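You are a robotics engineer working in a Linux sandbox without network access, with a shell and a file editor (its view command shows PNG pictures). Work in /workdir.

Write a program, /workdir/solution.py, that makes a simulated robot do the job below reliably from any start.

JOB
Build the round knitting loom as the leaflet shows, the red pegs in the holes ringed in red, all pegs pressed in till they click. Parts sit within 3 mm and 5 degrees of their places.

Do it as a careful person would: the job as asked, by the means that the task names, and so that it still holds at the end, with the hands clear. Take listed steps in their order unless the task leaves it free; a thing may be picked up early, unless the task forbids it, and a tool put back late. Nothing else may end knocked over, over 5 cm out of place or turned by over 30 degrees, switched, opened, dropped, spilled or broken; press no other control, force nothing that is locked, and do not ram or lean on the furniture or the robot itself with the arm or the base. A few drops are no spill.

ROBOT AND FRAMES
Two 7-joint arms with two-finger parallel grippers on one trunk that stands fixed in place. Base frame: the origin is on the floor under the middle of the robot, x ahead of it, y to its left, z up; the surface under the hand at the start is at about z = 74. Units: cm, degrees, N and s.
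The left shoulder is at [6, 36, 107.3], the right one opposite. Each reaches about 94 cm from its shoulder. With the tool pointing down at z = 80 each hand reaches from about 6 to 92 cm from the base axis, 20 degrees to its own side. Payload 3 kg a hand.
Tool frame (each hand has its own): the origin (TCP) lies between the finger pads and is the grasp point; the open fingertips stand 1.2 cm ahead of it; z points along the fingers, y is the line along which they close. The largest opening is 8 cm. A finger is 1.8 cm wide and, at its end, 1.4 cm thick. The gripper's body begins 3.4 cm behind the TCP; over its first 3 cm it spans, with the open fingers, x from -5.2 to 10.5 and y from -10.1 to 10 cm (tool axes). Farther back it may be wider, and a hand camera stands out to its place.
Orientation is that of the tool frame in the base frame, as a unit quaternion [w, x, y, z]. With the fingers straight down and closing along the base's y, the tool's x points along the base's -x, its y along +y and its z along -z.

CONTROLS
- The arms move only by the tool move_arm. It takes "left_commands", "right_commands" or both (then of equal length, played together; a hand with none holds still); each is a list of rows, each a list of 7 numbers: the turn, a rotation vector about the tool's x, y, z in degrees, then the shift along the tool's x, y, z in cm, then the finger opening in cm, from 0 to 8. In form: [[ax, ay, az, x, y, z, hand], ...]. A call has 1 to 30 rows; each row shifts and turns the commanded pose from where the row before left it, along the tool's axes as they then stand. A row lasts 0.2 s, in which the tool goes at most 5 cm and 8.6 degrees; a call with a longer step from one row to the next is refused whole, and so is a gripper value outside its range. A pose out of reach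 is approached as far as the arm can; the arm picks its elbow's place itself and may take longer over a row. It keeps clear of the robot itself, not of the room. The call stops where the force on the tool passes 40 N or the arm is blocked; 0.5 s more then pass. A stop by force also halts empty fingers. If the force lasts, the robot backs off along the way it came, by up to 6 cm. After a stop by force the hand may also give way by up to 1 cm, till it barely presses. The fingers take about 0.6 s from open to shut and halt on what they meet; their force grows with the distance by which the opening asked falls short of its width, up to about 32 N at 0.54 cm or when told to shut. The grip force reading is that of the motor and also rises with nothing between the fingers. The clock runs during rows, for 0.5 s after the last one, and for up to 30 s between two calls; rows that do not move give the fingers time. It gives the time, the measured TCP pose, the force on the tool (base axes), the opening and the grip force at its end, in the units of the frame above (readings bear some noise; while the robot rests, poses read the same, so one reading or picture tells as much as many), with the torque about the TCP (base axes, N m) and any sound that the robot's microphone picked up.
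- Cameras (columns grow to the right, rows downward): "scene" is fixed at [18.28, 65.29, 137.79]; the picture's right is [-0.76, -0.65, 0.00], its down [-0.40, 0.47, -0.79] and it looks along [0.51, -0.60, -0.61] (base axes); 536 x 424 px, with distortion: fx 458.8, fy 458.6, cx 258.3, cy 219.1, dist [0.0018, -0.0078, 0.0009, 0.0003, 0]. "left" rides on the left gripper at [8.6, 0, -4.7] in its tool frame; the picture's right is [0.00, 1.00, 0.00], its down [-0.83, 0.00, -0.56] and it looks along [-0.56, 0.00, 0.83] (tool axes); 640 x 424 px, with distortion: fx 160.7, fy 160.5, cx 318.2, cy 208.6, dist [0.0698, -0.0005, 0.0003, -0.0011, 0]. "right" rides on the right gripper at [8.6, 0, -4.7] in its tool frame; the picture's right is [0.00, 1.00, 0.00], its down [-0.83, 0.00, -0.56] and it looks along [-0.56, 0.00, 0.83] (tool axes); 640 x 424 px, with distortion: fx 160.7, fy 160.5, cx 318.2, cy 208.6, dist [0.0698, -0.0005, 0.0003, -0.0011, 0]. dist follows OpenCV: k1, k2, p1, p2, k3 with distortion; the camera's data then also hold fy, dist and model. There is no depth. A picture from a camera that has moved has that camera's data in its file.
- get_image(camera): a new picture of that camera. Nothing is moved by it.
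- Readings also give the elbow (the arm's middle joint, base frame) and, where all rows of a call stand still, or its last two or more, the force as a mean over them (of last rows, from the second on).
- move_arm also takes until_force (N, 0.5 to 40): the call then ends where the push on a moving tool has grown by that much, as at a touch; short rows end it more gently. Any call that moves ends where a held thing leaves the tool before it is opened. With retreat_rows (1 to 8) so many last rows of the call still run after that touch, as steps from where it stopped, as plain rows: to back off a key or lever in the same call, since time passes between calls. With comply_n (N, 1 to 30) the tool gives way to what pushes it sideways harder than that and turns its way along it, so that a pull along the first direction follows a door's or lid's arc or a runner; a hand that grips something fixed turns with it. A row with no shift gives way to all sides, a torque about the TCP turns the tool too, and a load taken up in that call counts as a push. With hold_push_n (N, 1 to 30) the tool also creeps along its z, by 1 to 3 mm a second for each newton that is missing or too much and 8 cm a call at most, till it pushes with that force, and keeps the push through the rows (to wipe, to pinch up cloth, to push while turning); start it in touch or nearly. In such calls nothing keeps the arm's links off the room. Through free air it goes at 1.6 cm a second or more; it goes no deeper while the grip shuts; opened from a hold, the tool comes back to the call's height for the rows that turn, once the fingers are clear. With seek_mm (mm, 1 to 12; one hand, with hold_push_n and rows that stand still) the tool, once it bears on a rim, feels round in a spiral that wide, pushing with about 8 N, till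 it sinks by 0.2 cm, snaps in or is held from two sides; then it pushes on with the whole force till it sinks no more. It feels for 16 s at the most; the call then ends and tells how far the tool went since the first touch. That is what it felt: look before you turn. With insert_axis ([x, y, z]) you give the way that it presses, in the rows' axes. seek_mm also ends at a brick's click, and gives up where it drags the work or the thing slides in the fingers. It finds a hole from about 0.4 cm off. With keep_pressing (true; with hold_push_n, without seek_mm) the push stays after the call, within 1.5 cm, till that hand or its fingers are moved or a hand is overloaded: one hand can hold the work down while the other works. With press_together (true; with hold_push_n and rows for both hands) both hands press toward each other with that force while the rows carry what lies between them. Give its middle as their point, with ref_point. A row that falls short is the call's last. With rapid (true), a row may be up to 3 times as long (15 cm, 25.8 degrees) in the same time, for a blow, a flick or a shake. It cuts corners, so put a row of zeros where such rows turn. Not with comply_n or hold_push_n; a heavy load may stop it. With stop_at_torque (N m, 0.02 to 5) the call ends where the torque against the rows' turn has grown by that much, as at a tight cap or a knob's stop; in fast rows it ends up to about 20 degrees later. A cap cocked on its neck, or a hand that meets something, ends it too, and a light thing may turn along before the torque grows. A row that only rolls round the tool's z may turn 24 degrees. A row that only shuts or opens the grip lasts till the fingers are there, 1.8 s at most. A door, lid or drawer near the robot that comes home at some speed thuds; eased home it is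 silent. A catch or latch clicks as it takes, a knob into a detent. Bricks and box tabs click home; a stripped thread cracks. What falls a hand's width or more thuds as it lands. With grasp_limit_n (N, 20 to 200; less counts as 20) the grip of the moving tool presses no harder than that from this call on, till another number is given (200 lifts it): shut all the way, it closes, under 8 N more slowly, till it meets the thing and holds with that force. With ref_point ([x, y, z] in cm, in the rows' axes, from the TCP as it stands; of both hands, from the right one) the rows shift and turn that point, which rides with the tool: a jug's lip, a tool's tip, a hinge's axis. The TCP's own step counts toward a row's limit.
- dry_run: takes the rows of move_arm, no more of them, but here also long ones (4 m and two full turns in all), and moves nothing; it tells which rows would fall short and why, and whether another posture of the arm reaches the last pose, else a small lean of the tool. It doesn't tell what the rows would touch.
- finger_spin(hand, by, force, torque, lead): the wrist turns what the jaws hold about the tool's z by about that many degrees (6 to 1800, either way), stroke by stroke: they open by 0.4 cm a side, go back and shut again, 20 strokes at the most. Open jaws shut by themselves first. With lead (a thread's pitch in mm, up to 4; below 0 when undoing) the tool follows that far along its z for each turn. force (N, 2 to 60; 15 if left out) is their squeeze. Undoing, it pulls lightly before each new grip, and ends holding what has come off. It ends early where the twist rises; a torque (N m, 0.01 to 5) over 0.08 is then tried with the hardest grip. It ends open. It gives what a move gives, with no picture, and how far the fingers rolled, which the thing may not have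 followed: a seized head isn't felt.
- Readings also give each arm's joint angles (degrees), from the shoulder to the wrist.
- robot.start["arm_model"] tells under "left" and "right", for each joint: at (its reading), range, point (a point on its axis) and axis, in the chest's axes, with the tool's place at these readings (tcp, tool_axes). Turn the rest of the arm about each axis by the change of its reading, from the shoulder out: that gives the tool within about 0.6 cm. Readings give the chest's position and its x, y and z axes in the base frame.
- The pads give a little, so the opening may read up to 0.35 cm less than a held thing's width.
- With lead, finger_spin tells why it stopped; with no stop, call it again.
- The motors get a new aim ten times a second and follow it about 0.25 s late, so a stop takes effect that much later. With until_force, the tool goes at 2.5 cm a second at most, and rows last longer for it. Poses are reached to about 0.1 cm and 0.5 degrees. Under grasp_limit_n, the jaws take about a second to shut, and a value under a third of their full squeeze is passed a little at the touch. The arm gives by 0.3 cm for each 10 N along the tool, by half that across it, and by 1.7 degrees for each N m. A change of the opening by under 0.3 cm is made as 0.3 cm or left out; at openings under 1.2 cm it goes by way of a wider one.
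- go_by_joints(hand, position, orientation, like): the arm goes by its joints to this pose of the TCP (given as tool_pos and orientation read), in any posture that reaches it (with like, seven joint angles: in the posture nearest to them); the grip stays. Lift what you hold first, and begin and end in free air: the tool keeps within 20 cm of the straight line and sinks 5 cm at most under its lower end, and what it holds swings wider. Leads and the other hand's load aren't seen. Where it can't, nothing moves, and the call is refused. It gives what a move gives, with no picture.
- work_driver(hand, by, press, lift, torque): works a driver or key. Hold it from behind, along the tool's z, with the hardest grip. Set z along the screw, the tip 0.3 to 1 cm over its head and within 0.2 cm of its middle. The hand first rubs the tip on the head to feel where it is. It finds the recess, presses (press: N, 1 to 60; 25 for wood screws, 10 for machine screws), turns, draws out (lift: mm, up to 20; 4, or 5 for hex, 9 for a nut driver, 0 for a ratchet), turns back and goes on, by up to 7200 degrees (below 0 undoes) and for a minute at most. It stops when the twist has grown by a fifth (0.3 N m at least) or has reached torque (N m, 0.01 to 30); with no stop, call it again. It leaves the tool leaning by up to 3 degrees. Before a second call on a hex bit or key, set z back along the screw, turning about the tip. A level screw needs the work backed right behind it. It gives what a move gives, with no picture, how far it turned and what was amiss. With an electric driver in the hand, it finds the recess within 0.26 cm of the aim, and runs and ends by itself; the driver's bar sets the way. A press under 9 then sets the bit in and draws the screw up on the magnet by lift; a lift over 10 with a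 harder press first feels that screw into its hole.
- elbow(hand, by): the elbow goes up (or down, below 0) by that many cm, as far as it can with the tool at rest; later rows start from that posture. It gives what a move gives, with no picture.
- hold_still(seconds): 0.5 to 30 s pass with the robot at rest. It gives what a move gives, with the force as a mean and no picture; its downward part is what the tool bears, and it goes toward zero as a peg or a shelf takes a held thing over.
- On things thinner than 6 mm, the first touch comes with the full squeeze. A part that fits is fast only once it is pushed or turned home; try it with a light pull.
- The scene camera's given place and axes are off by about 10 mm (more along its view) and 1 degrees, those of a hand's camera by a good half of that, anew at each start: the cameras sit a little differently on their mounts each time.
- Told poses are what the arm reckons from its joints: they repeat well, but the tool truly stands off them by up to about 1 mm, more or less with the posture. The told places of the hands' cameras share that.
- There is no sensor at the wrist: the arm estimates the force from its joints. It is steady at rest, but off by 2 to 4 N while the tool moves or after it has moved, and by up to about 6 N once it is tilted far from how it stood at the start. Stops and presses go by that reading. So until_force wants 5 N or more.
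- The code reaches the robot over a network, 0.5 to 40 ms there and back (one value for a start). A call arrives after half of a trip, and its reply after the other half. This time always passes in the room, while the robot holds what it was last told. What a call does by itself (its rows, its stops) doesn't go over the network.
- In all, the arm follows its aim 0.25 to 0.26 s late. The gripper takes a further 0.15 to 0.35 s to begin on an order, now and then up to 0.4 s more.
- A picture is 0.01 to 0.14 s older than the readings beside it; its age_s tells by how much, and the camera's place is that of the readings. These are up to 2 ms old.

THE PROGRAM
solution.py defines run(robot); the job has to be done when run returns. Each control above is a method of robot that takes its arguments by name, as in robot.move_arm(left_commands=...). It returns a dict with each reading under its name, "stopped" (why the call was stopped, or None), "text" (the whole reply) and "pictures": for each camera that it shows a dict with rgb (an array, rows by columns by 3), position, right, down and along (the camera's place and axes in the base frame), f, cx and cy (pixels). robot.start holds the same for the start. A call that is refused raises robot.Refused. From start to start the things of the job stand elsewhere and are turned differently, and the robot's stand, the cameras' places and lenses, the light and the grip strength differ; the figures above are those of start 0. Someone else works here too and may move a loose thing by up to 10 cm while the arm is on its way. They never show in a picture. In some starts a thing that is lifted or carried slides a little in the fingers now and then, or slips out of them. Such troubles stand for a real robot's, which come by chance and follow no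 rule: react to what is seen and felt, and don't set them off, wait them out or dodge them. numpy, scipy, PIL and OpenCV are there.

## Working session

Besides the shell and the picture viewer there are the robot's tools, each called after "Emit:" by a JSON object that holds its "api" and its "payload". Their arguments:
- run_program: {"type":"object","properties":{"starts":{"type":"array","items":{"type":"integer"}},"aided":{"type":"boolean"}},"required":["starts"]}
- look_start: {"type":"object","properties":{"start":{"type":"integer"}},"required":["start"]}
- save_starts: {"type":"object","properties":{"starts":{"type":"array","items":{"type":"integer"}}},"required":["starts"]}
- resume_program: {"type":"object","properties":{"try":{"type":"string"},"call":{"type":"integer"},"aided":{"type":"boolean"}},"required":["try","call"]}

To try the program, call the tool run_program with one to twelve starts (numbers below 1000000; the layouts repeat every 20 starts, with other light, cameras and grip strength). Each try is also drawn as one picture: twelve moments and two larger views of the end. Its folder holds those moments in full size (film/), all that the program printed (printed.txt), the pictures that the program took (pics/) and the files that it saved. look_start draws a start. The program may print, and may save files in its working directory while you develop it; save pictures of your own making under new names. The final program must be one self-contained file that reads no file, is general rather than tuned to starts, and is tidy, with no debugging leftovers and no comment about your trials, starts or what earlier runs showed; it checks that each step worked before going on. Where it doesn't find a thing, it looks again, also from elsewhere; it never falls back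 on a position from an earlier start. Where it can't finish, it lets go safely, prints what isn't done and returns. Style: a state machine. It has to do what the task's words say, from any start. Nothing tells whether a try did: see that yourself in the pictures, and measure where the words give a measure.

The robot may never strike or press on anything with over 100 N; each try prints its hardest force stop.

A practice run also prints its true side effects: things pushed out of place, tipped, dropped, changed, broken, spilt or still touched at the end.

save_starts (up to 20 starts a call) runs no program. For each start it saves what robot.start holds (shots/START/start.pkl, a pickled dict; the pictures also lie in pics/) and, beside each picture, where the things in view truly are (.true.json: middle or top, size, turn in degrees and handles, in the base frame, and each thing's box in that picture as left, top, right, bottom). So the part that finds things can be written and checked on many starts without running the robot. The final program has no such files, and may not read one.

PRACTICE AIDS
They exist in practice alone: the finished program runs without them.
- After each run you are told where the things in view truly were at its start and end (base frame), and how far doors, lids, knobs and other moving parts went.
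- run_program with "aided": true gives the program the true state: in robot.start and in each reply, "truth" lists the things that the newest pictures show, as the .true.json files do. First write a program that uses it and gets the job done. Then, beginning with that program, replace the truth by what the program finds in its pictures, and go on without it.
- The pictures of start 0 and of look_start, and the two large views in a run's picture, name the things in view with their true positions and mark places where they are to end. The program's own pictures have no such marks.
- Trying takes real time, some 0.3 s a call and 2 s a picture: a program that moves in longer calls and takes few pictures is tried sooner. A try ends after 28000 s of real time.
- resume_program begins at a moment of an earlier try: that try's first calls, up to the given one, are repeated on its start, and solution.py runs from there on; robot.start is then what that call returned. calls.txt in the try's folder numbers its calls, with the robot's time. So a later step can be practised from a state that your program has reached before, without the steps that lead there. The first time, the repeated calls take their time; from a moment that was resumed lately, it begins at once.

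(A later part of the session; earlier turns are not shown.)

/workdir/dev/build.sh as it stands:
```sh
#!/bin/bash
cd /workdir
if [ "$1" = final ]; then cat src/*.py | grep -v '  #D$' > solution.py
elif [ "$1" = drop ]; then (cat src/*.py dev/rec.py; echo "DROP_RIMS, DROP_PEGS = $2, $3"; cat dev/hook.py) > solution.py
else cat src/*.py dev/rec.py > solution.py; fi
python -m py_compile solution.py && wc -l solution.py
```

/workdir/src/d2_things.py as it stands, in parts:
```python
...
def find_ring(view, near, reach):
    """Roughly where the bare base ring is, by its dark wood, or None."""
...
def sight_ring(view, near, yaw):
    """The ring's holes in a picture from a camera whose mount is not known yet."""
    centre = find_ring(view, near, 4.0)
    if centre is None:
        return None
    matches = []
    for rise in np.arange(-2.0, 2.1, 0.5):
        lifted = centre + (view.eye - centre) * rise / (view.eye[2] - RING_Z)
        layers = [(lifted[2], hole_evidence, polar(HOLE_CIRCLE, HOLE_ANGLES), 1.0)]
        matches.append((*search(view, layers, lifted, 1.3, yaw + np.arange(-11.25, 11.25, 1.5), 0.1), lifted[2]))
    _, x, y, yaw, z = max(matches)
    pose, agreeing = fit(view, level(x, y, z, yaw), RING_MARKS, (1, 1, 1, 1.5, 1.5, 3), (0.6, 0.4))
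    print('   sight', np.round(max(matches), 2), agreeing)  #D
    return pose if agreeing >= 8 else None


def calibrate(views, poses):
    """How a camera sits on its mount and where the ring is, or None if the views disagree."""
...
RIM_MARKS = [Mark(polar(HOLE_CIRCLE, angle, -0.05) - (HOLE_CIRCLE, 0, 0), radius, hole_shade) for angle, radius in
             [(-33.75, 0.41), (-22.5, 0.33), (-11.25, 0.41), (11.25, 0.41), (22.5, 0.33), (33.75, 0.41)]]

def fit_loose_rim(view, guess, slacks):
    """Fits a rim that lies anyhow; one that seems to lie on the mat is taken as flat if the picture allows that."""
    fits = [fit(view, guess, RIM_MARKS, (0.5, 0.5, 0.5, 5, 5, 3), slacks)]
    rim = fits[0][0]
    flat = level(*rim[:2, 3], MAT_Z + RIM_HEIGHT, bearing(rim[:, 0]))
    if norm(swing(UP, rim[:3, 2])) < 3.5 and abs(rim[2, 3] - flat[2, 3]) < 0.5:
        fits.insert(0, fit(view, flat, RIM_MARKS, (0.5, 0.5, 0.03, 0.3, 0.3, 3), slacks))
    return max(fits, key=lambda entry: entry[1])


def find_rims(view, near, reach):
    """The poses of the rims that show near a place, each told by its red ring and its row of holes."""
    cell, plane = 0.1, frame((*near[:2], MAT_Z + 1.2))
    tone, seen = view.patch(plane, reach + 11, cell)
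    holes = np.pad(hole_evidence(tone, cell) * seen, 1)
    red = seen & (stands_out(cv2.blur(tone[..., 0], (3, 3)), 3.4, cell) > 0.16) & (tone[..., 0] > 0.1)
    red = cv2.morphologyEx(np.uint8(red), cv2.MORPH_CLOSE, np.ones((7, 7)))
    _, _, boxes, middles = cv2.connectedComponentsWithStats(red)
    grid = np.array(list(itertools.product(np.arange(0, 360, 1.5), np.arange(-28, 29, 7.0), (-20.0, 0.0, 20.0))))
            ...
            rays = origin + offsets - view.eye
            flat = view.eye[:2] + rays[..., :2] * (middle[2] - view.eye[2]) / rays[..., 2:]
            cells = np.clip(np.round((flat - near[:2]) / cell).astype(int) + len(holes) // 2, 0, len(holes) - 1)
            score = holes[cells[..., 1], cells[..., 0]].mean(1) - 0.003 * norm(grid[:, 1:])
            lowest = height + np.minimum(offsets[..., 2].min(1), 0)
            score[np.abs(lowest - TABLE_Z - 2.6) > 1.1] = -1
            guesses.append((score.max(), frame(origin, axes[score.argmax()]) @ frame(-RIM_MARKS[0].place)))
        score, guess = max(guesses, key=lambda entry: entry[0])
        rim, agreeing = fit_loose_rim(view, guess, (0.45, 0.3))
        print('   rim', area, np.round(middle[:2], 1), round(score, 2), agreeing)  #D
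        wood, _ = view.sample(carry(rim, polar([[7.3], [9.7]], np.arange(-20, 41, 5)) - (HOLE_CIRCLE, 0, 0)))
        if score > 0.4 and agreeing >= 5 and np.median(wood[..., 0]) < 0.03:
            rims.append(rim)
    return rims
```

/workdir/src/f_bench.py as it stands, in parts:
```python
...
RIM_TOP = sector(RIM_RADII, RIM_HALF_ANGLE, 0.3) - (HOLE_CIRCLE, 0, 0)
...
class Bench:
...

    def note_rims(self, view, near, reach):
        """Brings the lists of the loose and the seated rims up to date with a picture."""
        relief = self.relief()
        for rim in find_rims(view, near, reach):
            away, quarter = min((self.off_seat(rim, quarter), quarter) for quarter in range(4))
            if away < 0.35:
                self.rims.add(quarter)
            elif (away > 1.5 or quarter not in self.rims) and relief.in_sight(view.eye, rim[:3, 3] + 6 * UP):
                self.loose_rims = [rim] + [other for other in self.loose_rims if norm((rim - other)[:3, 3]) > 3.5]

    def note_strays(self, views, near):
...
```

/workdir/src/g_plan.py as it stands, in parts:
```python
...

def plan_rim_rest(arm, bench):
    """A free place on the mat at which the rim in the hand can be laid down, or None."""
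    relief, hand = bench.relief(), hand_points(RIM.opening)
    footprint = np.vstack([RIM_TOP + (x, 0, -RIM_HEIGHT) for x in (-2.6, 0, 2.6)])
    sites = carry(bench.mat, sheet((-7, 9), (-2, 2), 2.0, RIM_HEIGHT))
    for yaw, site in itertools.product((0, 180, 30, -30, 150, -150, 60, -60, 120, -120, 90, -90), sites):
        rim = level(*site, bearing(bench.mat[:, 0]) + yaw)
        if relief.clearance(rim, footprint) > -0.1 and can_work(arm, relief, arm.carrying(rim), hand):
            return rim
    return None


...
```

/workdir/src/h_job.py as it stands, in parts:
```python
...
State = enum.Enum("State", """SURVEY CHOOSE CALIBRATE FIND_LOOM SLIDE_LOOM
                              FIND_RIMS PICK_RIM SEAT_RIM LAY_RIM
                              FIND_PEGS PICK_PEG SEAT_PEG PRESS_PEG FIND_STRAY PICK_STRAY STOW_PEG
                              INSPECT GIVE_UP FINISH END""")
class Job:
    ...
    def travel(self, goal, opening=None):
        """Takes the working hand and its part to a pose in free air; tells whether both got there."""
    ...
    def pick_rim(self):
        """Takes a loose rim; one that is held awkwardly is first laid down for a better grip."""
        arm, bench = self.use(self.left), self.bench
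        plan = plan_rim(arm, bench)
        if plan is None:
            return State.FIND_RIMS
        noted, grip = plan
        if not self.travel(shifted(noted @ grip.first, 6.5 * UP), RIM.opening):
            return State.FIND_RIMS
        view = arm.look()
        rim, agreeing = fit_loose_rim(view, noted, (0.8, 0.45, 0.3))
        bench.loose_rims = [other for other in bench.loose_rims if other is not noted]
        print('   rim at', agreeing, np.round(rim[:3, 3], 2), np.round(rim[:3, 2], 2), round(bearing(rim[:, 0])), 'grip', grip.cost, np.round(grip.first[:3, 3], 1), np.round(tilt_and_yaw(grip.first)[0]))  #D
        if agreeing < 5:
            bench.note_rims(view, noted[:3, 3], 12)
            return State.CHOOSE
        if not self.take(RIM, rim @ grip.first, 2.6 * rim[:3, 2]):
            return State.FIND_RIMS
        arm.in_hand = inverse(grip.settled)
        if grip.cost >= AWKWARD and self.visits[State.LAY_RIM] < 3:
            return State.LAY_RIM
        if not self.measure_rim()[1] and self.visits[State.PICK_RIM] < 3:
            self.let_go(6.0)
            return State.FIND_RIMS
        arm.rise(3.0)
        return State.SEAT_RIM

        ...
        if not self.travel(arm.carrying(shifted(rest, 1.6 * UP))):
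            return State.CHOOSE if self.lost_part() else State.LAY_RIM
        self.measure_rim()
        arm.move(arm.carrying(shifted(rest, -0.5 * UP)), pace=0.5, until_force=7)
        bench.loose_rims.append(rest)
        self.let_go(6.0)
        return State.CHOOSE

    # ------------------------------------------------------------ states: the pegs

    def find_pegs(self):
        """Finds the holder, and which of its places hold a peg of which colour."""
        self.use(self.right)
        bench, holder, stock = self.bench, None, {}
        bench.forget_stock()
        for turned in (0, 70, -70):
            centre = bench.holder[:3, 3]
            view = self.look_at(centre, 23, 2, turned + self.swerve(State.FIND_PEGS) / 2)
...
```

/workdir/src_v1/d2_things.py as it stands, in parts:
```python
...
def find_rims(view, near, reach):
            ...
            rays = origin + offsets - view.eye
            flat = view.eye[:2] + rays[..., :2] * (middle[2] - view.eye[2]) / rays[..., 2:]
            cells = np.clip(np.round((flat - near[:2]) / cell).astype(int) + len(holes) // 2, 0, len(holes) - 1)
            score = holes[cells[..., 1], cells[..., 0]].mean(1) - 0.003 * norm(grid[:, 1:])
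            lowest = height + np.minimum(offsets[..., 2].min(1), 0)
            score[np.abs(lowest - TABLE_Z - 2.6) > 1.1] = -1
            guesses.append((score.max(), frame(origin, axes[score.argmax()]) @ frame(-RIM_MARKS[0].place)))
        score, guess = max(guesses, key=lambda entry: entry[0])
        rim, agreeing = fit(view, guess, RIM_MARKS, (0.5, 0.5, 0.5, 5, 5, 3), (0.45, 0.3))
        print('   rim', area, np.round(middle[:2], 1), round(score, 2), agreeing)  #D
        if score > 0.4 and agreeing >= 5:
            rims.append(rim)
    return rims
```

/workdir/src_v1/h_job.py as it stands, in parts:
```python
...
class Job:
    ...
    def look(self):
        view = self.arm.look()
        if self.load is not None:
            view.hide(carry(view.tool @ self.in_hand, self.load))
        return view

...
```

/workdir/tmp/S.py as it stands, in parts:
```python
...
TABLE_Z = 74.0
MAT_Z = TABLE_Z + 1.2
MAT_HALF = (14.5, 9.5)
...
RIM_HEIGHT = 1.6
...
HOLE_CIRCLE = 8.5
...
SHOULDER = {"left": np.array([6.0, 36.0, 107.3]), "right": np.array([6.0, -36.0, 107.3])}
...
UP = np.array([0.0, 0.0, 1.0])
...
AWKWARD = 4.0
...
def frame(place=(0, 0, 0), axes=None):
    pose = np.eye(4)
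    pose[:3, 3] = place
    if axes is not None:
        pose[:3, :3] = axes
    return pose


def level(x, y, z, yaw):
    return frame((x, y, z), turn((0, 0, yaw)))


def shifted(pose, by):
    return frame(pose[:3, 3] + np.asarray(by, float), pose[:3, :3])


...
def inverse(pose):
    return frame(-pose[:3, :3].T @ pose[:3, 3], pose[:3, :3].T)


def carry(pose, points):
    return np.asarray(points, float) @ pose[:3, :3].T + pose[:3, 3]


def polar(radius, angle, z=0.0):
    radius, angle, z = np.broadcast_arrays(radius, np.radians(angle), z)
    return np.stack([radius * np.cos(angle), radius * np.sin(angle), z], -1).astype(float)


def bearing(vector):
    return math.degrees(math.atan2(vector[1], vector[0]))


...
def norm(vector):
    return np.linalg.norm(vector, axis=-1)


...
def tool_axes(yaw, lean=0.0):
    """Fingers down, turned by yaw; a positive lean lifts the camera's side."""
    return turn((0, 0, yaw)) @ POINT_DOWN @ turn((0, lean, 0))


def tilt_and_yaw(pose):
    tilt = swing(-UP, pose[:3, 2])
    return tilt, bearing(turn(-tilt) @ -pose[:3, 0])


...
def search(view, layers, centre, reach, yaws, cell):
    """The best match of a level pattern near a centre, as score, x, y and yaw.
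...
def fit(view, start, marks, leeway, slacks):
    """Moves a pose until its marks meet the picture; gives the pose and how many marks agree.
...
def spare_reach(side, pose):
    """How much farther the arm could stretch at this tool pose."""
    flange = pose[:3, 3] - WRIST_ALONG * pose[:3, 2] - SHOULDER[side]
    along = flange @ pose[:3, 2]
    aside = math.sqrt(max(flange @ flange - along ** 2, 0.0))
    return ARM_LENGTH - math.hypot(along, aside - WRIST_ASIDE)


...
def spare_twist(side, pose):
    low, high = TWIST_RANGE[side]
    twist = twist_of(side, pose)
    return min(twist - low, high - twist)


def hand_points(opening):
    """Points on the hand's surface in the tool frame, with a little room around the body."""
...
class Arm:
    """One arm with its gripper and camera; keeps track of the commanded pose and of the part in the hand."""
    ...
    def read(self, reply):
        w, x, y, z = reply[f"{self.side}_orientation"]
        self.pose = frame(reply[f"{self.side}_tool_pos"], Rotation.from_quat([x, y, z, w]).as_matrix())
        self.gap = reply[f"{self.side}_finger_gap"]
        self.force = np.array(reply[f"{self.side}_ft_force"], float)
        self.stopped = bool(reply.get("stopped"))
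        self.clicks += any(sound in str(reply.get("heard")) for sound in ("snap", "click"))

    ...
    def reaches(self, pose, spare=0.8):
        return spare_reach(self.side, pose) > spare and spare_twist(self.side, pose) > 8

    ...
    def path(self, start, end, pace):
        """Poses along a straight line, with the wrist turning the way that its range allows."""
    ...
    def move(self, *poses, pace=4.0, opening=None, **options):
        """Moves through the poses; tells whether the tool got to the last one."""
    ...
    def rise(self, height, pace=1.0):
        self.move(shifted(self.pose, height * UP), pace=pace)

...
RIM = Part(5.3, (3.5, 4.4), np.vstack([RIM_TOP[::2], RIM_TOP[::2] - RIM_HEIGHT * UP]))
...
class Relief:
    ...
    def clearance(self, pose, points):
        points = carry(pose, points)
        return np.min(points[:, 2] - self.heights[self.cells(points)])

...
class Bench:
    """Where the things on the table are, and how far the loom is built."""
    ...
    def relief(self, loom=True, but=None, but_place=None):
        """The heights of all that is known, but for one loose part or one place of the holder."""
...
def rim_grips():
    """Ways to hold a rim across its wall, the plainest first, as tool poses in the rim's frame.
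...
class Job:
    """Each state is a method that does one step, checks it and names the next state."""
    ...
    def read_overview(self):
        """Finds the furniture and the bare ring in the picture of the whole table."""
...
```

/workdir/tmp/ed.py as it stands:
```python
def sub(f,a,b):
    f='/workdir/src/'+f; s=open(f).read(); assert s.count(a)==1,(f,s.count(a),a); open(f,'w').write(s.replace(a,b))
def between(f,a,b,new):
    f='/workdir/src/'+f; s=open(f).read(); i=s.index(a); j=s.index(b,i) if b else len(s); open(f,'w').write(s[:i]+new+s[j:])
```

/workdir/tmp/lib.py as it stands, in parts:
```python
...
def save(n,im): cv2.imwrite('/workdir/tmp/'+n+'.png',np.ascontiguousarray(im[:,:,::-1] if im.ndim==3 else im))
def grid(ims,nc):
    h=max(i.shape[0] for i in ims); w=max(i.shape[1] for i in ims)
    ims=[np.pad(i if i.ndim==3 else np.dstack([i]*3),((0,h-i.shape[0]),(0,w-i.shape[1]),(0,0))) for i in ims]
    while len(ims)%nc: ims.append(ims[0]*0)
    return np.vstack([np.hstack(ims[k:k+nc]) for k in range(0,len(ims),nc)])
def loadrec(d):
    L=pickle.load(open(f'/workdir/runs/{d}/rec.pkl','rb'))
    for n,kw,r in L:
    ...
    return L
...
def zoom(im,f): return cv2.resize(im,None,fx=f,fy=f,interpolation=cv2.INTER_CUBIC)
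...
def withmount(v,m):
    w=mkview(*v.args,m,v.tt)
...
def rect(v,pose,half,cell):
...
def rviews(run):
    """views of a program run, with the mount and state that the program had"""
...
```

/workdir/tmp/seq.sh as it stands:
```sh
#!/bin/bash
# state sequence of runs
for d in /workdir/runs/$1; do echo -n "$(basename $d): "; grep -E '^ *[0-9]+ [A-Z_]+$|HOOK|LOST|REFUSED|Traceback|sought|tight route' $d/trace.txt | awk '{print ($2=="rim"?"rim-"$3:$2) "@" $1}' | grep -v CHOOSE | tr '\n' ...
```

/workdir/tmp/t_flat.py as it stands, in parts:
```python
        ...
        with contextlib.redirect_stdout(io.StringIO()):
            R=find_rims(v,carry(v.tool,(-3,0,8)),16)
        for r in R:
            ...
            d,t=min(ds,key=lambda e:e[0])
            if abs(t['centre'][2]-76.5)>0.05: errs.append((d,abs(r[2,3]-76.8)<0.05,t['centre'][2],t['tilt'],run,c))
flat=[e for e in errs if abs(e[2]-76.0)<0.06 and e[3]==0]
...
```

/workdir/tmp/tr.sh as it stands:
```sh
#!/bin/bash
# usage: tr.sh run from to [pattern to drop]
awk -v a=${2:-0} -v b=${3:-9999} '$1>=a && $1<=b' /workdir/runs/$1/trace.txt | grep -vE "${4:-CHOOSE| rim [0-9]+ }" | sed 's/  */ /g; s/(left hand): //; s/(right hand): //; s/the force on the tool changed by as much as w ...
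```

```bash
cd /workdir && tmp/seq.sh '017*' | cut -c1-330; tmp/tr.sh 017_start127 19 32; tmp/tr.sh 017_start127 76 114 | head -50; python - <<'E'
import sys; sys.path.insert(0,'tmp')
from lib import *
L=loadrec('017_start127'); prev=None
for i,(n,kw,r) in enumerate(L):
    T=[(t['centre'],t['yaw'],t['tilt']) for t in r.get('truth') or [] if 'rim' in t['name'] and t['centre'][0]>85]
    if T and T!=prev: print(i,n,r.get('left_tool_pos'),T); prev=T
E
```

```text
017_start112: .. R* rim-sought@59 R* .. P* sought@108 P* sought@179 P* FIND_LOOM@205 SEAT_PEG@207 P* end  332 Done: the loom is built.
017_start113: .. R* .. P* end  327 Done: the loom is built.
017_start114: .. R* rim-sought@60 FIND_LOOM@64 FIND_RIMS@66 R* .. P* end  346 Done: the loom is built.
017_start115: SURVEY@0 CALIBRATE@3 SLIDE_LOOM@9 FIND_LOOM@14 SLIDE_LOOM@16 SLIDE_LOOM@25 CALIBRATE@25 FIND_RIMS@32 R* rim-sought@50 R* .. P* sought@311 P* end  334 Done: the loom is built.
017_start116: .. R* .. P* sought@108 P* sought@179 P* sought@208 P* sought@279 P* end  330 Done: the loom is built.
017_start117: .. PICK_RIM@30 FIND_RIMS@32 R* PICK_RIM@84 PICK_RIM@86 LAY_RIM@91 R* .. P* INSPECT@340 FIND_LOOM@342 SLIDE_LOOM@344 end  347 Done: the loom is built.
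017_start118: .. R* PICK_RIM@53 FIND_RIMS@60 R* PICK_RIM@80 LAY_RIM@85 R* rim-sought@103 SLIDE_LOOM@107 SLIDE_LOOM@116 FIND_PEGS@116 P* sought@186 P* sought@341 end  348 Done: the loom is built.
017_start119: .. R* .. P* end  326 Done: the loom is built.
017_start123: .. R* PICK_RIM@78 LAY_RIM@83 R* .. P* end  346 Done: the loom is built.
017_start127: .. R* PICK_RIM@78 FIND_RIMS@85 PICK_RIM@89 FIND_RIMS@89 PICK_RIM@93 FIND_RIMS@93 PICK_RIM@97 PICK_RIM@99 FIND_RIMS@99 PICK_RIM@103 FIND_RIMS@103 PICK_RIM@107 FIND_RIMS@107 PICK_RIM@111 GIVE_UP@113 FINISH@113  114 Not done: 1 rims are not seated; 16 pegs are not in the loom.
017_start129: .. R* PICK_RIM@78 LAY_RIM@83 R* .. P* sought@281 P* end  346 Done: the loom is built.
017_start143: SURVEY@0 CALIBRATE@3 SURVEY@7 CALIBRATE@9 SURVEY@13 CALIBRATE@15 SURVEY@19 CALIBRATE@21 SLIDE_LOOM@27 SLIDE_LOOM@36 CALIBRATE@36 FIND_RIMS@43 R* PICK_RIM@96 LAY_RIM@101 R* rim-sought@120 SLIDE_LOOM@123 SLIDE_LOOM@132 FIND_PEGS@132 P* end  364 Done: the loom is built.
 21 ring 0.51 63.86123356850414 3.4380755925501285
 21 sight [ 0.91 63.96 3.58 62.87 74.7 ] 16
 23 ring 0.52 63.86123356850414 3.6880755925501285
 23 sight [ 0.91 63.81 4.48 62.74 74.7 ] 16
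 25 ring 0.55 62.86123356850414 3.9380755925501285
 25 sight [ 0.91 63.39 3.35 62.74 75.2 ] 16
 25 calib [ 0.5 -0.02 -0.75 -0.5 0.09 -0.04] [0.21 0.33 0.55]
 25 grain [ 0.49 0.12 -0.19 -0.21 -0.21 -0.19 -0.14 0.12]
 25 FIND_RIMS
 30 PICK_RIM
 30 plan rim 0.0
 32 rim at 6 [62.83 34.72 76.8 ] [-0. 0. 1.] -4 grip 0.0 [-0. 0. -0.1] [ 0. -0. 0.]
 78 follow 21 / 22 [63.37 3.91 75.66] 63.8
 78 rim seated 6 [-0.01 0. -0.03] 0.06
 78 PICK_RIM
 78 plan rim 7.7
 80 rim at 6 [91.58 37.93 76.25] [ 0.1 -0.01 0.99] 126 grip 7.5 [-0. 0. 0.4] [-32. 7. 0.]
 83 gripped 0.0 [-0.3 0.6 3.1] [-0.01 -0.07 0.03]
 85 FIND_RIMS
 89 PICK_RIM
 89 plan rim inf
 89 FIND_RIMS
 93 PICK_RIM
 93 plan rim inf
 93 FIND_RIMS
 97 PICK_RIM
 97 plan rim 12.4
 99 rim at 4 [94.89 29.21 75.57] [0.02 0.01 1. ] 116 grip 12.100000000000001 [-1.5 4.7 0.8] [-31. -12. 0.]
 99 PICK_RIM
 99 plan rim inf
 99 FIND_RIMS
 103 PICK_RIM
 103 plan rim inf
 103 FIND_RIMS
 107 PICK_RIM
 107 plan rim inf
 107 FIND_RIMS
 111 PICK_RIM
 111 plan rim 12.4
 113 rim at 4 [94.9 29.23 75.58] [0.02 0.01 1. ] 116 grip 12.100000000000001 [-1.5 4.7 0.8] [-31. -12. 0.]
 113 GIVE_UP
 113 FINISH
 114 Not done: 1 rims are not seated; 16 pegs are not in the loom.
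0 start [59.61, 19.75, 108.81] [([92.1, 37.2, 75.4], 37.0, 7)]
81 move_arm [91.89, 37.93, 79.3] [([96.7, 28.9, 74.8], 15.0, 0)]
```

View /workdir/runs/017_start127/film.png

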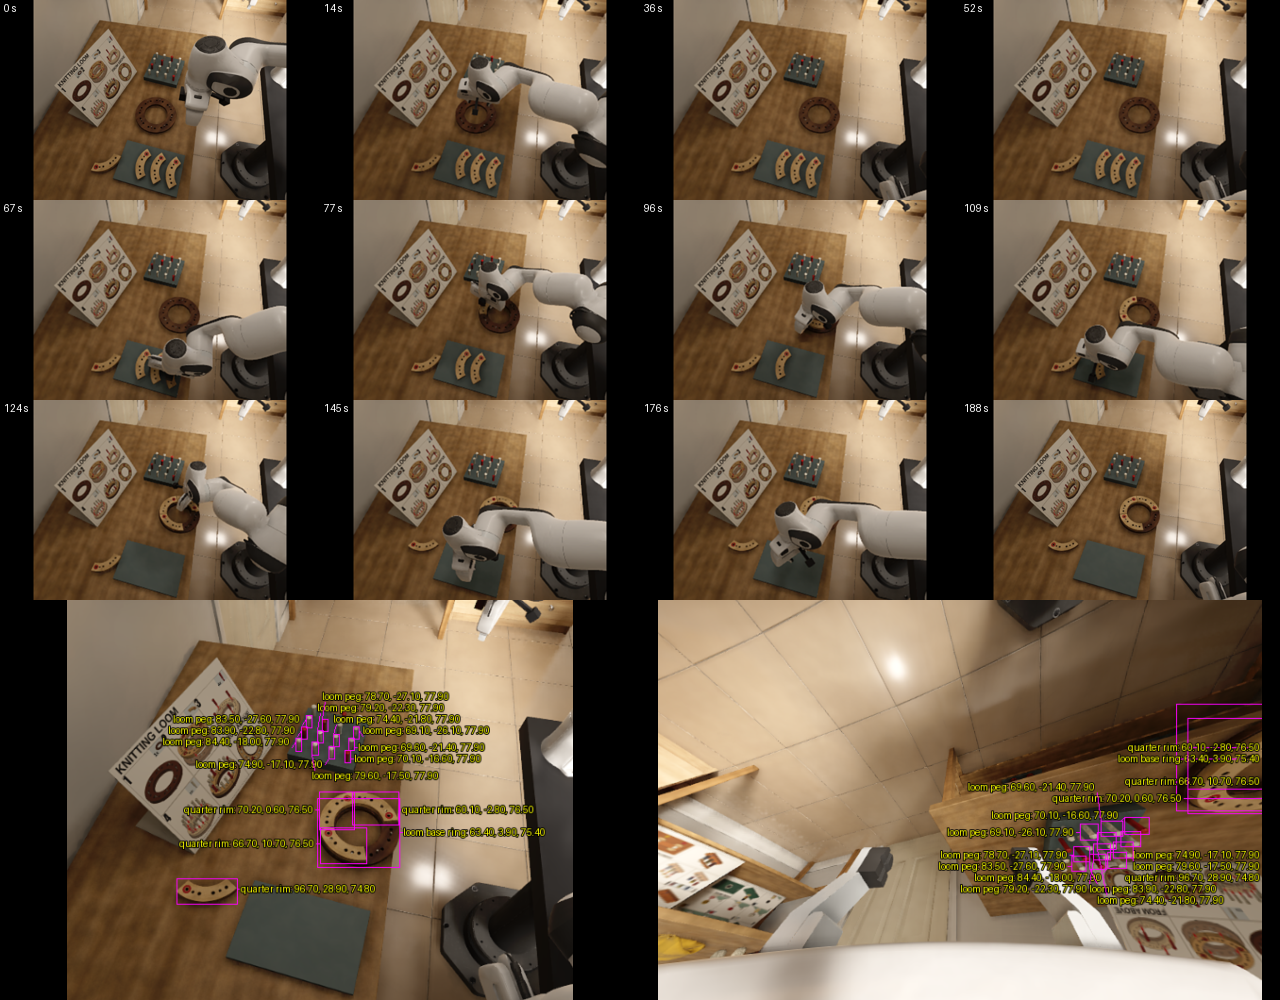

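```bash
cd /workdir && tmp/tr.sh 017_start143 0 28; tmp/tr.sh 017_start117 338 347; cat > tmp/t_far.py <<'E'
import sys; sys.path.insert(0,'/workdir/tmp')
from lib import *
V=rviews('017_start127'); v=V[99]; b=v.bench
print(b.leaflet[:3,3], bearing(b.leaflet[:,0]), b.mat[:3,3])
t=[t for t in v.truth if 'rim' in t['name'] and t['centre'][0]>90][0]
a=t['yaw']+90; rim=level(*(np.array(t['centre'])+polar(8.5-7.54,a,0.8)),a); print(rim[:3,3],a)
for c in (87,89,91,93,95,97,99):
    if c in V: print(c,[ (np.round(r[:3,3],2),round(bearing(r[:,0]))) for r in V[c].bench.loose_rims])
b.loose_rims=[]; rel=b.relief(); hand=hand_points(RIM.opening)
import collections
why=collections.Counter()
for g in rim_grips():
    p=rim@g.first
    ps=[shifted(p,r*UP) for r in (0,2,5)]
    k=(min(spare_reach('left',q) for q in ps)>0.8, min(spare_twist('left',q) for q in ps)>8, min(rel.clearance(q,hand) for q in ps)>0.1)
    why[k]+=1
    if all(k): print(round(g.cost,1),np.round(g.first[:3,3],1),np.round(tilt_and_yaw(g.first)[0]),round(spare_reach('left',p),1))
print(why)
for lean in (0,10,20,30,40,50,60,70,80):
    out=[]
    for yaw in (0,180):
        for x in np.arange(110,70,-0.25):
            p=frame((x,36,75.5),tool_axes(yaw,-lean if yaw==0 else lean))
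            if spare_reach('left',p)>0.8: break
        out.append((x,round(float(p[0,2]),2),round(float(rel.clearance(frame((70,-70,75.5),p[:3,:3]),hand)),2)))
    print(lean,out)
E
python tmp/t_far.py | sed 's/np.float64//g'
```

```text
 0 SURVEY
 3 slab 0.74
 3 slab 0.9
 3 holder 0.95
 3 ring 0.89 75.5 2.75
 3 leaflet 0.98
 3 edge 0.75 0.75 0.1
 3 survey 53.13641211611733 [(array([93.6, -1.8]), 6), (array([74.8, 30.8]), -6), (array([ 76.1, -21.4]), 2)]
 3 CALIBRATE
 5 ring 0.47 76.75 1.5
 5 sight [ 0.91 77.88 1.88 -11.25 73.7 ] 16
 7 ring 0.47 76.0 0.0
 7 sight [ 0.29 77.3 0.7 -16.58 75.7 ] 1
 7 SURVEY
 9 slab 0.72
 9 slab 0.81
 9 holder 0.73
 9 ring 0.87 75.5 3.5
 9 leaflet 0.98
 9 edge 0.73 0.73 0.1
 9 survey 53.13641211611733 [(array([94. , -1.4]), 6), (array([74.8, 31.6]), -6), (array([ 76.2, -20.7]), 2)]
 9 CALIBRATE
 11 ring 0.46 77.0 2.75
 11 sight [ 0.92 78.02 1.84 -11.25 73.7 ] 16
 13 ring 0.48 76.0 0.25
 13 sight [ 0.3 78.06 1.92 -16.57 73.7 ] 2
 13 SURVEY
 15 slab 0.74
 15 slab 0.91
 15 holder 1.01
 15 ring 0.9 75.5 2.0
 15 leaflet 0.99
 15 edge 0.71 0.71 0.11
 15 survey 53.236412116117336 [(array([93.6, -1.8]), 4), (array([74.4, 30.4]), -6), (array([ 76., -22.]), 2)]
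 15 CALIBRATE
 17 ring 0.51 76.5 2.5
 17 sight [ 0.92 77.83 1.82 -11.25 73.7 ] 16
 19 ring 0.5 75.75 0.0
 19 sight [ 0.27 76.01 1.04 -12.11 76.2 ] 4
 19 SURVEY
 21 slab 0.73
 21 slab 0.9
 21 holder 0.92
 21 ring 0.88 75.5 2.75
 21 leaflet 0.98
 21 edge 0.73 0.73 0.11
 21 survey 53.13641211611733 [(array([93.6, -1.4]), 4), (array([74.8, 30.8]), -6), (array([ 76. , -21.4]), 2)]
 21 CALIBRATE
 23 ring 0.48 77.0 2.0
 23 sight [ 0.92 77.96 1.84 -11.25 73.7 ] 16
 25 ring 0.48 76.0 0.25
 25 sight [ 0.41 77.97 1.81 -10.63 74.2 ] 16
 27 ring 0.48 76.0 2.25
 27 sight [ 0.88 77.34 2.2 -10.63 74.2 ] 16
 27 calib [ 0.53 0.53 -1.52 -0.53 -0.15 -0.24] [0.22 0.35 0.71]
 27 grain [ 0.39 0.06 -0.21 -0.19 -0.12 -0.1 -0.13 0.1 ]
 27 slab 0.82
 27 slab 0.73
 27 holder 1.3
 27 ring 0.92 77.25 3.25
 27 leaflet 1.0
 27 edge 0.73 0.73 0.11
 27 survey 53.53641211611733 [(array([96.4, -1.8]), 4), (array([75.2, 32.4]), -6), (array([ 77.8, -22.6]), 2)]
 27 SLIDE_LOOM
 27 site rims [64.9 4.9 75.7] trouble [12.4 0. 11.4 1.6] True
 340 INSPECT
 342 follow 0 / 23 [62.09 5.79 75.7 ] 90.0
 342 FIND_LOOM
 344 find loom 0.97 63.34682331389377 6.349834800996328 90.03258869401769
 344 follow 21 / 21 [63.25 6.4 75.66] 89.4
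 344 SLIDE_LOOM
 344 INSPECT
 346 follow 22 / 23 [63.26 6.39 75.68] 89.4
 346 inspect set()
 346 FINISH
 347 Done: the loom is built.
[97.6  0.2 74. ] -15.000000000000002 [72.  34.  75.2]
[96.45 29.83 75.6 ] 105.0
87 []
89 []
91 []
93 []
95 []
97 []
99 [(array([95.3 , 30.42, 76.63]), 101)]
Counter({(False, True, np.False_): 1234, (False, True, np.True_): 730, (True, True, np.False_): 8, (False, False, np.False_): 5, (False, False, np.True_): 3})
0 [((85.0), 0.0, 0.3), ((85.0), 0.0, 0.3)]
10 [((88.0), 0.17, 0.16), ((88.0), 0.17, 0.16)]
20 [((90.75), 0.34, 0.06), ((90.75), 0.34, 0.06)]
30 [((92.5), 0.5, -1.25), ((92.5), 0.5, 0.01)]
40 [((93.75), 0.64, -3.08), ((93.75), 0.64, 0.0)]
50 [((93.75), 0.77, -4.77), ((93.75), 0.77, -0.56)]
60 [((93.0), 0.87, -6.27), ((93.0), 0.87, -1.5)]
70 [((91.5), 0.94, -7.53), ((91.5), 0.94, -2.36)]
80 [((93.0), 0.98, -8.52), ((93.0), 0.98, -3.1)]
```

```bash
cd /workdir && python - <<'E'
import sys; sys.path.insert(0,'tmp')
from lib import *
V=rviews('017_start143')
ims=[]
for c in (5,7):
    v=V[c]; print(c,v.eye,v.camera[:3,2])
    ims.append(v.rgb); ims.append(zoom(rect(v,frame((77.5,2,75.7)),16,0.1),1.32))
save('a',grid(ims,2))
E
grep -h calib runs/01[3-7]*/trace.txt | sed 's/.*calib *\[//; s/\].*//' | python -c "
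import sys,numpy as np
A=np.array([[float(x) for x in l.split()] for l in sys.stdin]); print(len(A),A.std(0).round(2),np.abs(A).max(0))"; grep -h ' sight ' runs/01[3-7]*/trace.txt | sed 's/.*sight *\[ *//' | awk '{print $1}' | sort -n | head -20 | tr '\n' ' '
```

```text
5 [67.44  6.68 95.65] [ 0.48 -0.23 -0.85]
7 [69.26 -2.38 90.74] [ 0.46  0.38 -0.81]
72 [0.35 0.36 0.67 0.36 0.45 0.49] [1.39 1.04 1.52 0.93 1.75 2.22]
0.27 0.29 0.3 0.41 0.87 0.88 0.88 0.88 0.89 0.89 0.89 0.89 0.89 0.89 0.89 0.89 0.9 0.9 0.9 0.9 
```

View /workdir/tmp/a.png

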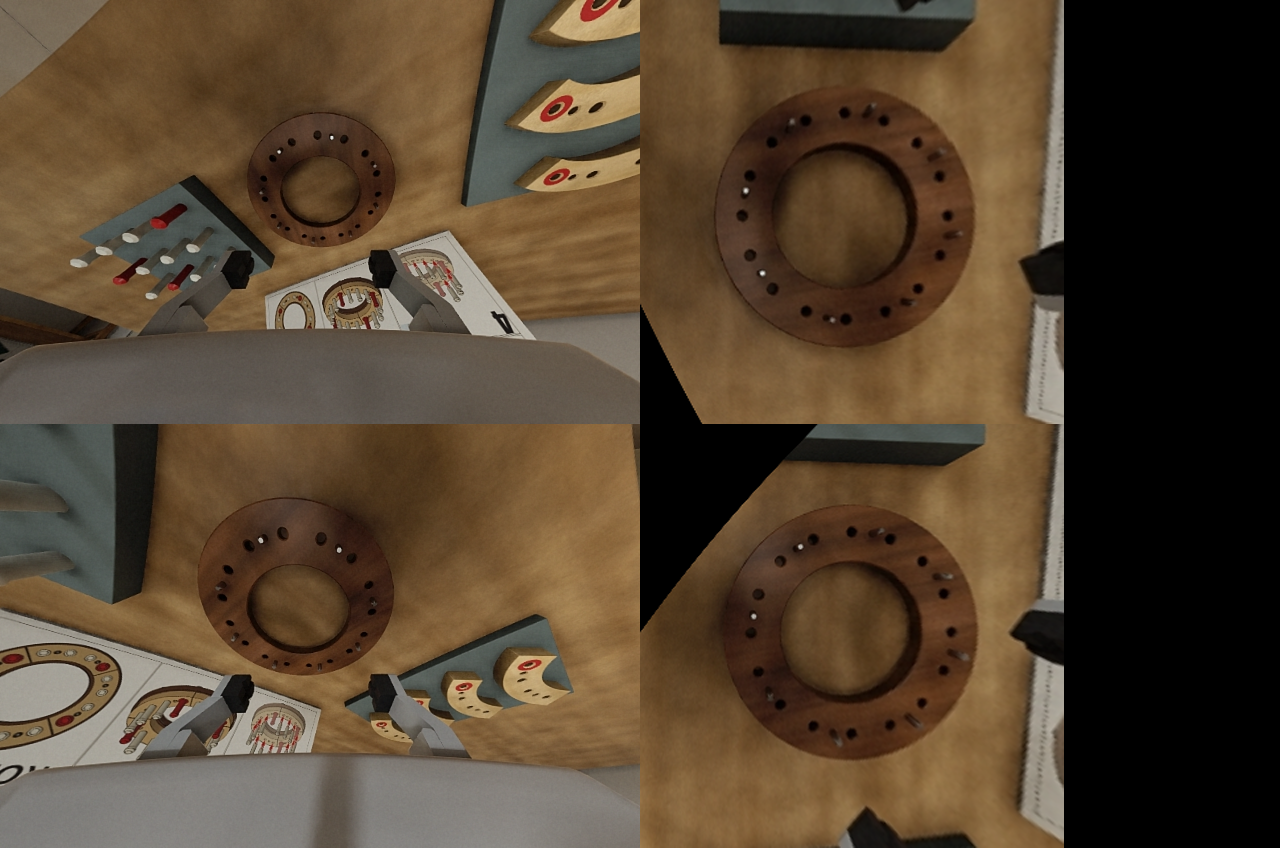

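```bash
cd /workdir && python - <<'E'
import sys; sys.path.insert(0,'tmp')
from ed import *
sub('d2_things.py','np.arange(-2.0, 2.1, 0.5)','np.arange(-3.0, 3.1, 0.5)')
sub('d2_things.py','search(view, layers, lifted, 1.3, ','search(view, layers, lifted, 3.2, ')
sub('d2_things.py','centre = find_ring(view, near, 4.0)','centre = find_ring(view, near, 5.0)')
E
cat > tmp/t_cal.py <<'E'
import sys; sys.path.insert(0,'/workdir/tmp')
from lib import *
import io, contextlib, time
rng=np.random.default_rng(1)
for run in ['017_start143','017_start116','017_start127','016_start104','016_start110','017_start112']:
    V=rviews(run); tr=open(f'/workdir/runs/{run}/trace.txt').read().splitlines()
    c=[int(l.split()[0]) for l in tr if ' calib ' in l][0]
    m=[v for v in V.values() if v.side=='left'][-1].st['mount']
    ring=np.array([t['centre'] for t in V[c].truth if 'ring' in t['name']][0])
    out=[]
    for k in range(5):
        e=rng.uniform(-1,1,6)*(1.2,1.2,2.2,1.5,1.5,2.0); e[2]=(-2.2,2.2,e[2],e[2],e[2])[k]
        vs=[withmount(V[i],m+e) for i in (c-4,c-2,c)]; P=[]; t=time.time()
        near=ring+np.r_[rng.uniform(-2,2,2),0]
        with contextlib.redirect_stdout(io.StringIO()):
            for v in vs:
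                P.append(sight_ring(v,near,bearing(P[0][:,0]) if P and P[0] is not None else 0))
            res=calibrate(vs,P) if all(p is not None for p in P) else None
        out.append('FAIL'+str([p is not None for p in P])+str(e) if res is None else f'{norm(res[0][:3]-m[:3]):.2f}')
    print(run,out,round(time.time()-t,1))
E
python tmp/t_cal.py
```

```text
017_start143 ['0.00', '0.00', '0.00', '0.00', '0.00'] 1.5
017_start116 ['0.00', '0.00', '0.00', '0.00', '0.00'] 1.4
017_start127 ['0.00', '0.00', '0.00', '0.00', '0.00'] 1.4
016_start104 ['0.00', '0.00', '0.00', '0.00', '0.00'] 1.4
016_start110 ['0.00', '0.00', '0.00', '0.00', '0.00'] 1.5
017_start112 ['0.00', '0.00', '0.00', '0.00', '0.00'] 1.4
```

```bash
cd /workdir && cat > tmp/t_ov.py <<'E'
import sys; sys.path.insert(0,'/workdir/tmp')
from lib import *
import io, contextlib, time, types
rng=np.random.default_rng(1)
for run in sorted(glob.glob('/workdir/runs/017*'))+sorted(glob.glob('/workdir/runs/016*'))[:6]:
    run=os.path.basename(run); V=rviews(run); c=min(V)
    last=[v for v in V.values() if v.side=='left'][-1]; m=last.st['mount']; B=last.bench
    ring=np.array([t['centre'] for t in V[c].truth if 'ring' in t['name']][0])
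    out=[]
    for k in range(3):
        e=rng.uniform(-1,1,6)*(1.2,1.2,2.2,1.5,1.5,2.0); e[2]=(-2.2,2.2,e[2])[k]
        j=types.SimpleNamespace(bench=Bench(),overview=withmount(V[c],m+e),left=types.SimpleNamespace(calibrated=False))
        with contextlib.redirect_stdout(io.StringIO()): ok=Job.read_overview(j)
        b=j.bench
        out.append('FAIL' if not ok else '/'.join('-' if p is None else '%.1f'%norm(p[:2,3]-q) for p,q in ((b.loom,ring[:2]),(b.mat,B.mat[:2,3]),(b.holder,B.holder[:2,3]),(b.leaflet,B.leaflet[:2,3]))))
    print(run,out)
E
python tmp/t_ov.py
```

```text
017_start112 ['1.7/0.9/2.4/0.6', '2.0/1.4/3.0/2.3', '1.4/0.9/2.0/2.9']
017_start113 ['1.7/2.0/2.3/1.4', '1.0/2.8/1.7/2.0', '2.8/0.8/4.0/2.4']
017_start114 ['0.7/2.9/4.5/2.2', '1.4/0.9/2.9/2.0', '1.3/2.0/1.3/2.0']
017_start115 ['3.5/2.9/2.5/3.2', '2.4/3.8/3.5/4.0', '1.8/2.8/1.0/3.1']
017_start116 ['2.3/5.6/0.6/2.9', '0.6/1.1/3.0/3.1', '1.7/2.0/1.1/0.8']
017_start117 ['0.3/2.3/4.9/4.8', '0.6/1.6/1.3/0.9', '1.1/0.6/2.1/2.3']
017_start118 ['0.8/2.2/0.8/2.3', '0.9/1.3/2.8/1.4', '1.1/1.3/1.9/2.0']
017_start119 ['2.2/2.0/3.2/1.3', '2.3/1.3/3.9/2.5', '1.0/1.4/2.2/0.9']
017_start123 ['1.4/1.1/3.6/2.0', '3.1/2.0/3.1/3.3', '3.2/1.1/3.0/3.1']
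017_start127 ['0.6/3.2/4.2/8.2', '0.8/2.2/2.4/2.4', '1.9/2.0/3.2/2.3']
017_start129 ['3.0/2.2/2.9/2.0', '2.5/0.8/4.5/4.0', '0.5/1.3/4.3/7.1']
017_start143 ['1.9/1.4/1.3/0.4', '2.1/1.7/3.1/2.9', '1.0/0.9/1.0/7.6']
016_start100 ['3.3/1.2/3.7/3.0', '1.4/4.1/0.5/2.3', '2.5/0.4/3.0/2.0']
016_start101 ['2.4/3.0/1.4/2.8', '1.4/3.2/0.3/1.4', '1.6/3.8/0.6/2.0']
016_start102 ['2.5/0.8/2.5/3.6', '1.4/1.8/0.4/2.2', '3.6/3.6/2.6/3.9']
016_start103 ['3.0/2.5/5.1/2.3', '1.7/1.2/3.0/2.8', '2.3/3.3/1.4/1.3']
016_start104 ['1.2/6.3/2.5/5.4', '1.5/2.8/1.6/1.6', '0.8/0.6/0.6/0.9']
016_start105 ['0.7/3.1/1.3/3.7', '1.8/2.9/2.9/3.0', '1.8/2.0/1.1/0.4']
```

```bash
cd /workdir && python - <<'E'
import sys; sys.path.insert(0,'tmp')
from ed import *
between('d2_things.py','def fit_loose_rim','def find_rims','')
sub('d2_things.py','fit_loose_rim(view, guess, (0.45, 0.3))','fit(view, guess, RIM_MARKS, (0.5, 0.5, 0.5, 5, 5, 3), (0.45, 0.3))')
sub('f_bench.py','''    def note_rims(self, view, near, reach):''','''    def fit_loose_rim(self, view, guess):
        """Fits a rim that lies anyhow, but as flat on the mat or the table where its place and the picture allow."""
        slacks = (0.8, 0.45, 0.3)
        fits = [fit(view, guess, RIM_MARKS, (0.5, 0.5, 0.5, 5, 5, 3), slacks)]
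        ray = fits[0][0][:3, 3] - view.eye
        for base, least, most in ((MAT_Z, 0.7, 1.0), (TABLE_Z, 0.0, 0.03)):
            flat = level(*(view.eye + ray * (base + RIM_HEIGHT - view.eye[2]) / ray[2]), bearing(fits[0][0][:, 0]))
            on_mat = np.all(np.abs(carry(inverse(self.mat) @ flat, RIM_TOP)[:, :2]) < MAT_HALF, axis=1)
            if least <= on_mat.mean() <= most and norm((flat - self.loom)[:2, 3]) > 17:
                fits.insert(0, fit(view, flat, RIM_MARKS, (0.5, 0.5, 0.03, 0.3, 0.3, 3), slacks))
        return max(fits, key=lambda entry: entry[1])

    def note_rims(self, view, near, reach):''')
sub('f_bench.py','''                self.loose_rims = [rim] + [other for other in self.loose_rims if norm((rim - other)[:3, 3]) > 3.5]
''','''                rim, _ = self.fit_loose_rim(view, rim)
                self.loose_rims = [rim] + [other for other in self.loose_rims if norm((rim - other)[:3, 3]) > 3.5]
''')
sub('g_plan.py','''def plan_rim_rest(arm, bench):''','''def plan_drag(arm, bench, rim):
    """A pose at which the shut fingertips rest on a rim, or None."""
    relief, hand = bench.relief(but=rim), hand_points(0.0)
    heading = bearing(rim[:3, 3] - SHOULDER[arm.side])
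    spots = carry(rim, polar(HOLE_CIRCLE, [0, 17, -17, 28, -28, 39, -39]) - (HOLE_CIRCLE, 0, 0))
    for spot_, lean, turned in itertools.product(spots, (0, 15, 30, 42), (180, 0, 90, -90, 45, -45, 135, -135)):
        pose = frame(spot_, tool_axes(heading + turned, lean)) @ frame((0.9 if lean else 0.0, 0, -1.2))
        if arm.reaches(pose, 0.5) and relief.clearance(pose, hand) > 0.5:
            return pose
    return None


def plan_rim_rest(arm, bench):''')
sub('h_job.py','FIND_RIMS PICK_RIM SEAT_RIM LAY_RIM','FIND_RIMS PICK_RIM SEAT_RIM LAY_RIM DRAG_RIM')
sub('h_job.py','''        if plan is None:
            return State.FIND_RIMS
        noted, grip = plan
''','''        if plan is None or (plan[1].cost >= AWKWARD and self.visits[State.PICK_RIM] % 4 == 0):
            return State.DRAG_RIM
        noted, grip = plan
''')
sub('h_job.py','fit_loose_rim(view, noted, (0.8, 0.45, 0.3))','bench.fit_loose_rim(view, noted)')
sub('h_job.py','        if agreeing < 5:\n            bench.note_rims','        if agreeing < (5 if grip.cost < AWKWARD else 4):\n            bench.note_rims')
sub('h_job.py','''    # ------------------------------------------------------------ states: the pegs
''','''    def drag_rim(self):
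        """Draws a rim that offers no good grip toward the mat, with the shut fingertips on its top."""
        arm, bench = self.arm, self.bench
        noted = bench.loose_rims[self.visits[State.DRAG_RIM] % len(bench.loose_rims)]
        pose = plan_drag(arm, bench, noted)
        if pose is None or not self.travel(shifted(pose, 4 * UP), 0.0):
            return State.FIND_RIMS
        rim, agreeing = bench.fit_loose_rim(arm.look(), noted)
        print('   drag', agreeing, np.round(rim[:3, 3], 1), np.round(pose[:3, 3], 1), np.round(pose[:3, 2], 2))  #D
        if agreeing >= 3:
            arm.move(shifted(pose, (rim - noted)[:3, 3] - UP), pace=0.4, until_force=7)
            way = (bench.mat - rim)[:3, 3] * (1, 1, 0)
            if arm.stopped:
                pressing = shifted(arm.pose, -0.2 * UP)
                arm.move(pressing, shifted(pressing, way * min(1.0, 5.0 / norm(way))), pace=0.7)
                print('   dragged', np.round(arm.pose[:3, 3], 1), arm.force)  #D
            arm.rise(4.0)
        return State.FIND_RIMS

    # ------------------------------------------------------------ states: the pegs
''')
E
sed -i 's/R=find_rims(v,carry(v.tool,(-3,0,8)),16)/R=[v.bench.fit_loose_rim(v,r)[0] for r in find_rims(v,carry(v.tool,(-3,0,8)),16)]/; s/abs(r\[2,3\]-76.8)<0.05/min(abs(r[2,3]-76.8),abs(r[2,3]-75.6))<0.03/' tmp/t_flat.py
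python tmp/t_flat.py | tail -2 | sed 's/np.float64//g; s/np.False_/-/g; s/np.True_/FLAT/g; s/016_start//g'
cat > tmp/t_far2.py <<'E'
import sys; sys.path.insert(0,'/workdir/tmp')
from lib import *
import types, io, contextlib
V=rviews('017_start127')
for c in (87,89,91,93,99):
    v=V[c]; b=v.bench; b.loose_rims=[]
    with contextlib.redirect_stdout(io.StringIO()): b.note_rims(v,np.array([85,33,75.2]),16)
    print(c,[(np.round(r[:3,3],2),round(bearing(r[:,0]))) for r in b.loose_rims])
arm=Arm.__new__(Arm); arm.side='left'; arm.part=None
for y in (30,37,45):
  print(y,[(x,[int(plan_drag(arm,b,level(x,y,75.6,a)) is not None) for a in (0,45,90,135,180)]) for x in (94,96,98,100)])
E
python tmp/t_far2.py
```

```text
140 0.9071428571428571 [0.08 0.15 0.27]
[((0.08), -, 75.7, 8, '100', 19), ((0.05), -, 75.7, 8, '100', 21), ((0.1), -, 75.7, 8, '100', 71), ((0.72), -, 75.5, 6, '101', 30), ((1.08), FLAT, 75.5, 6, '101', 48), ((0.42), -, 75.9, 9, '102', 30), ((0.11), -, 75.9, 9, '102', 64), ((0.17), -, 75.9, 9, '102', 80), ((0.1), -, 75.9, 9, '102', 82), ((0.29), -, 75.8, 10, '104', 21), ((0.11), -, 75.8, 10, '104', 56), ((0.14), -, 75.8, 10, '104', 72), ((0.45), FLAT, 75.7, 8, '105', 21), ((0.14), -, 75.7, 8, '105', 55), ((0.13), FLAT, 74.8, 0, '105', 79), ((0.12), FLAT, 74.8, 0, '105', 81), ((0.85), FLAT, 75.4, 7, '107', 30), ((0.08), -, 75.4, 7, '107', 48), ((0.05), -, 75.4, 7, '107', 80), ((0.79), FLAT, 75.5, 6, '108', 30), ((0.24), -, 75.5, 6, '108', 64), ((0.11), -, 75.5, 6, '108', 80), ((0.88), FLAT, 75.5, 8, '110', 21), ((0.85), FLAT, 75.5, 8, '110', 36), ((0.2), FLAT, 75.9, 9, '110', 38), ((1.28), -, 75.5, 8, '110', 72), ((0.12), FLAT, 74.8, 0, '110', 88), ((0.08), FLAT, 74.8, 0, '110', 90), ((0.1), -, 75.9, 14, '111', 21), ((0.12), -, 75.9, 14, '111', 70)]
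87 []
89 [(array([96.35, 29.72, 75.6 ]), 104)]
91 [(array([96.31, 29.55, 75.6 ]), 105)]
93 [(array([96.36, 29.71, 75.59]), 105)]
99 [(array([96.43, 29.79, 75.59]), 105)]
30 [(94, [1, 1, 1, 0, 0]), (96, [1, 1, 0, 0, 0]), (98, [0, 1, 0, 0, 0]), (100, [0, 0, 0, 0, 0])]
37 [(94, [1, 1, 1, 1, 1]), (96, [1, 1, 1, 1, 0]), (98, [0, 1, 1, 0, 0]), (100, [0, 0, 1, 0, 0])]
45 [(94, [1, 1, 1, 1, 1]), (96, [1, 1, 1, 1, 0]), (98, [0, 1, 1, 0, 0]), (100, [0, 0, 0, 0, 0])]
```

```bash
cd /workdir && sed -i 's/((MAT_Z, 0.7, 1.0)/((MAT_Z, 0.85, 1.0)/' src/f_bench.py && dev/build.sh
```

```text
1817 solution.py
```

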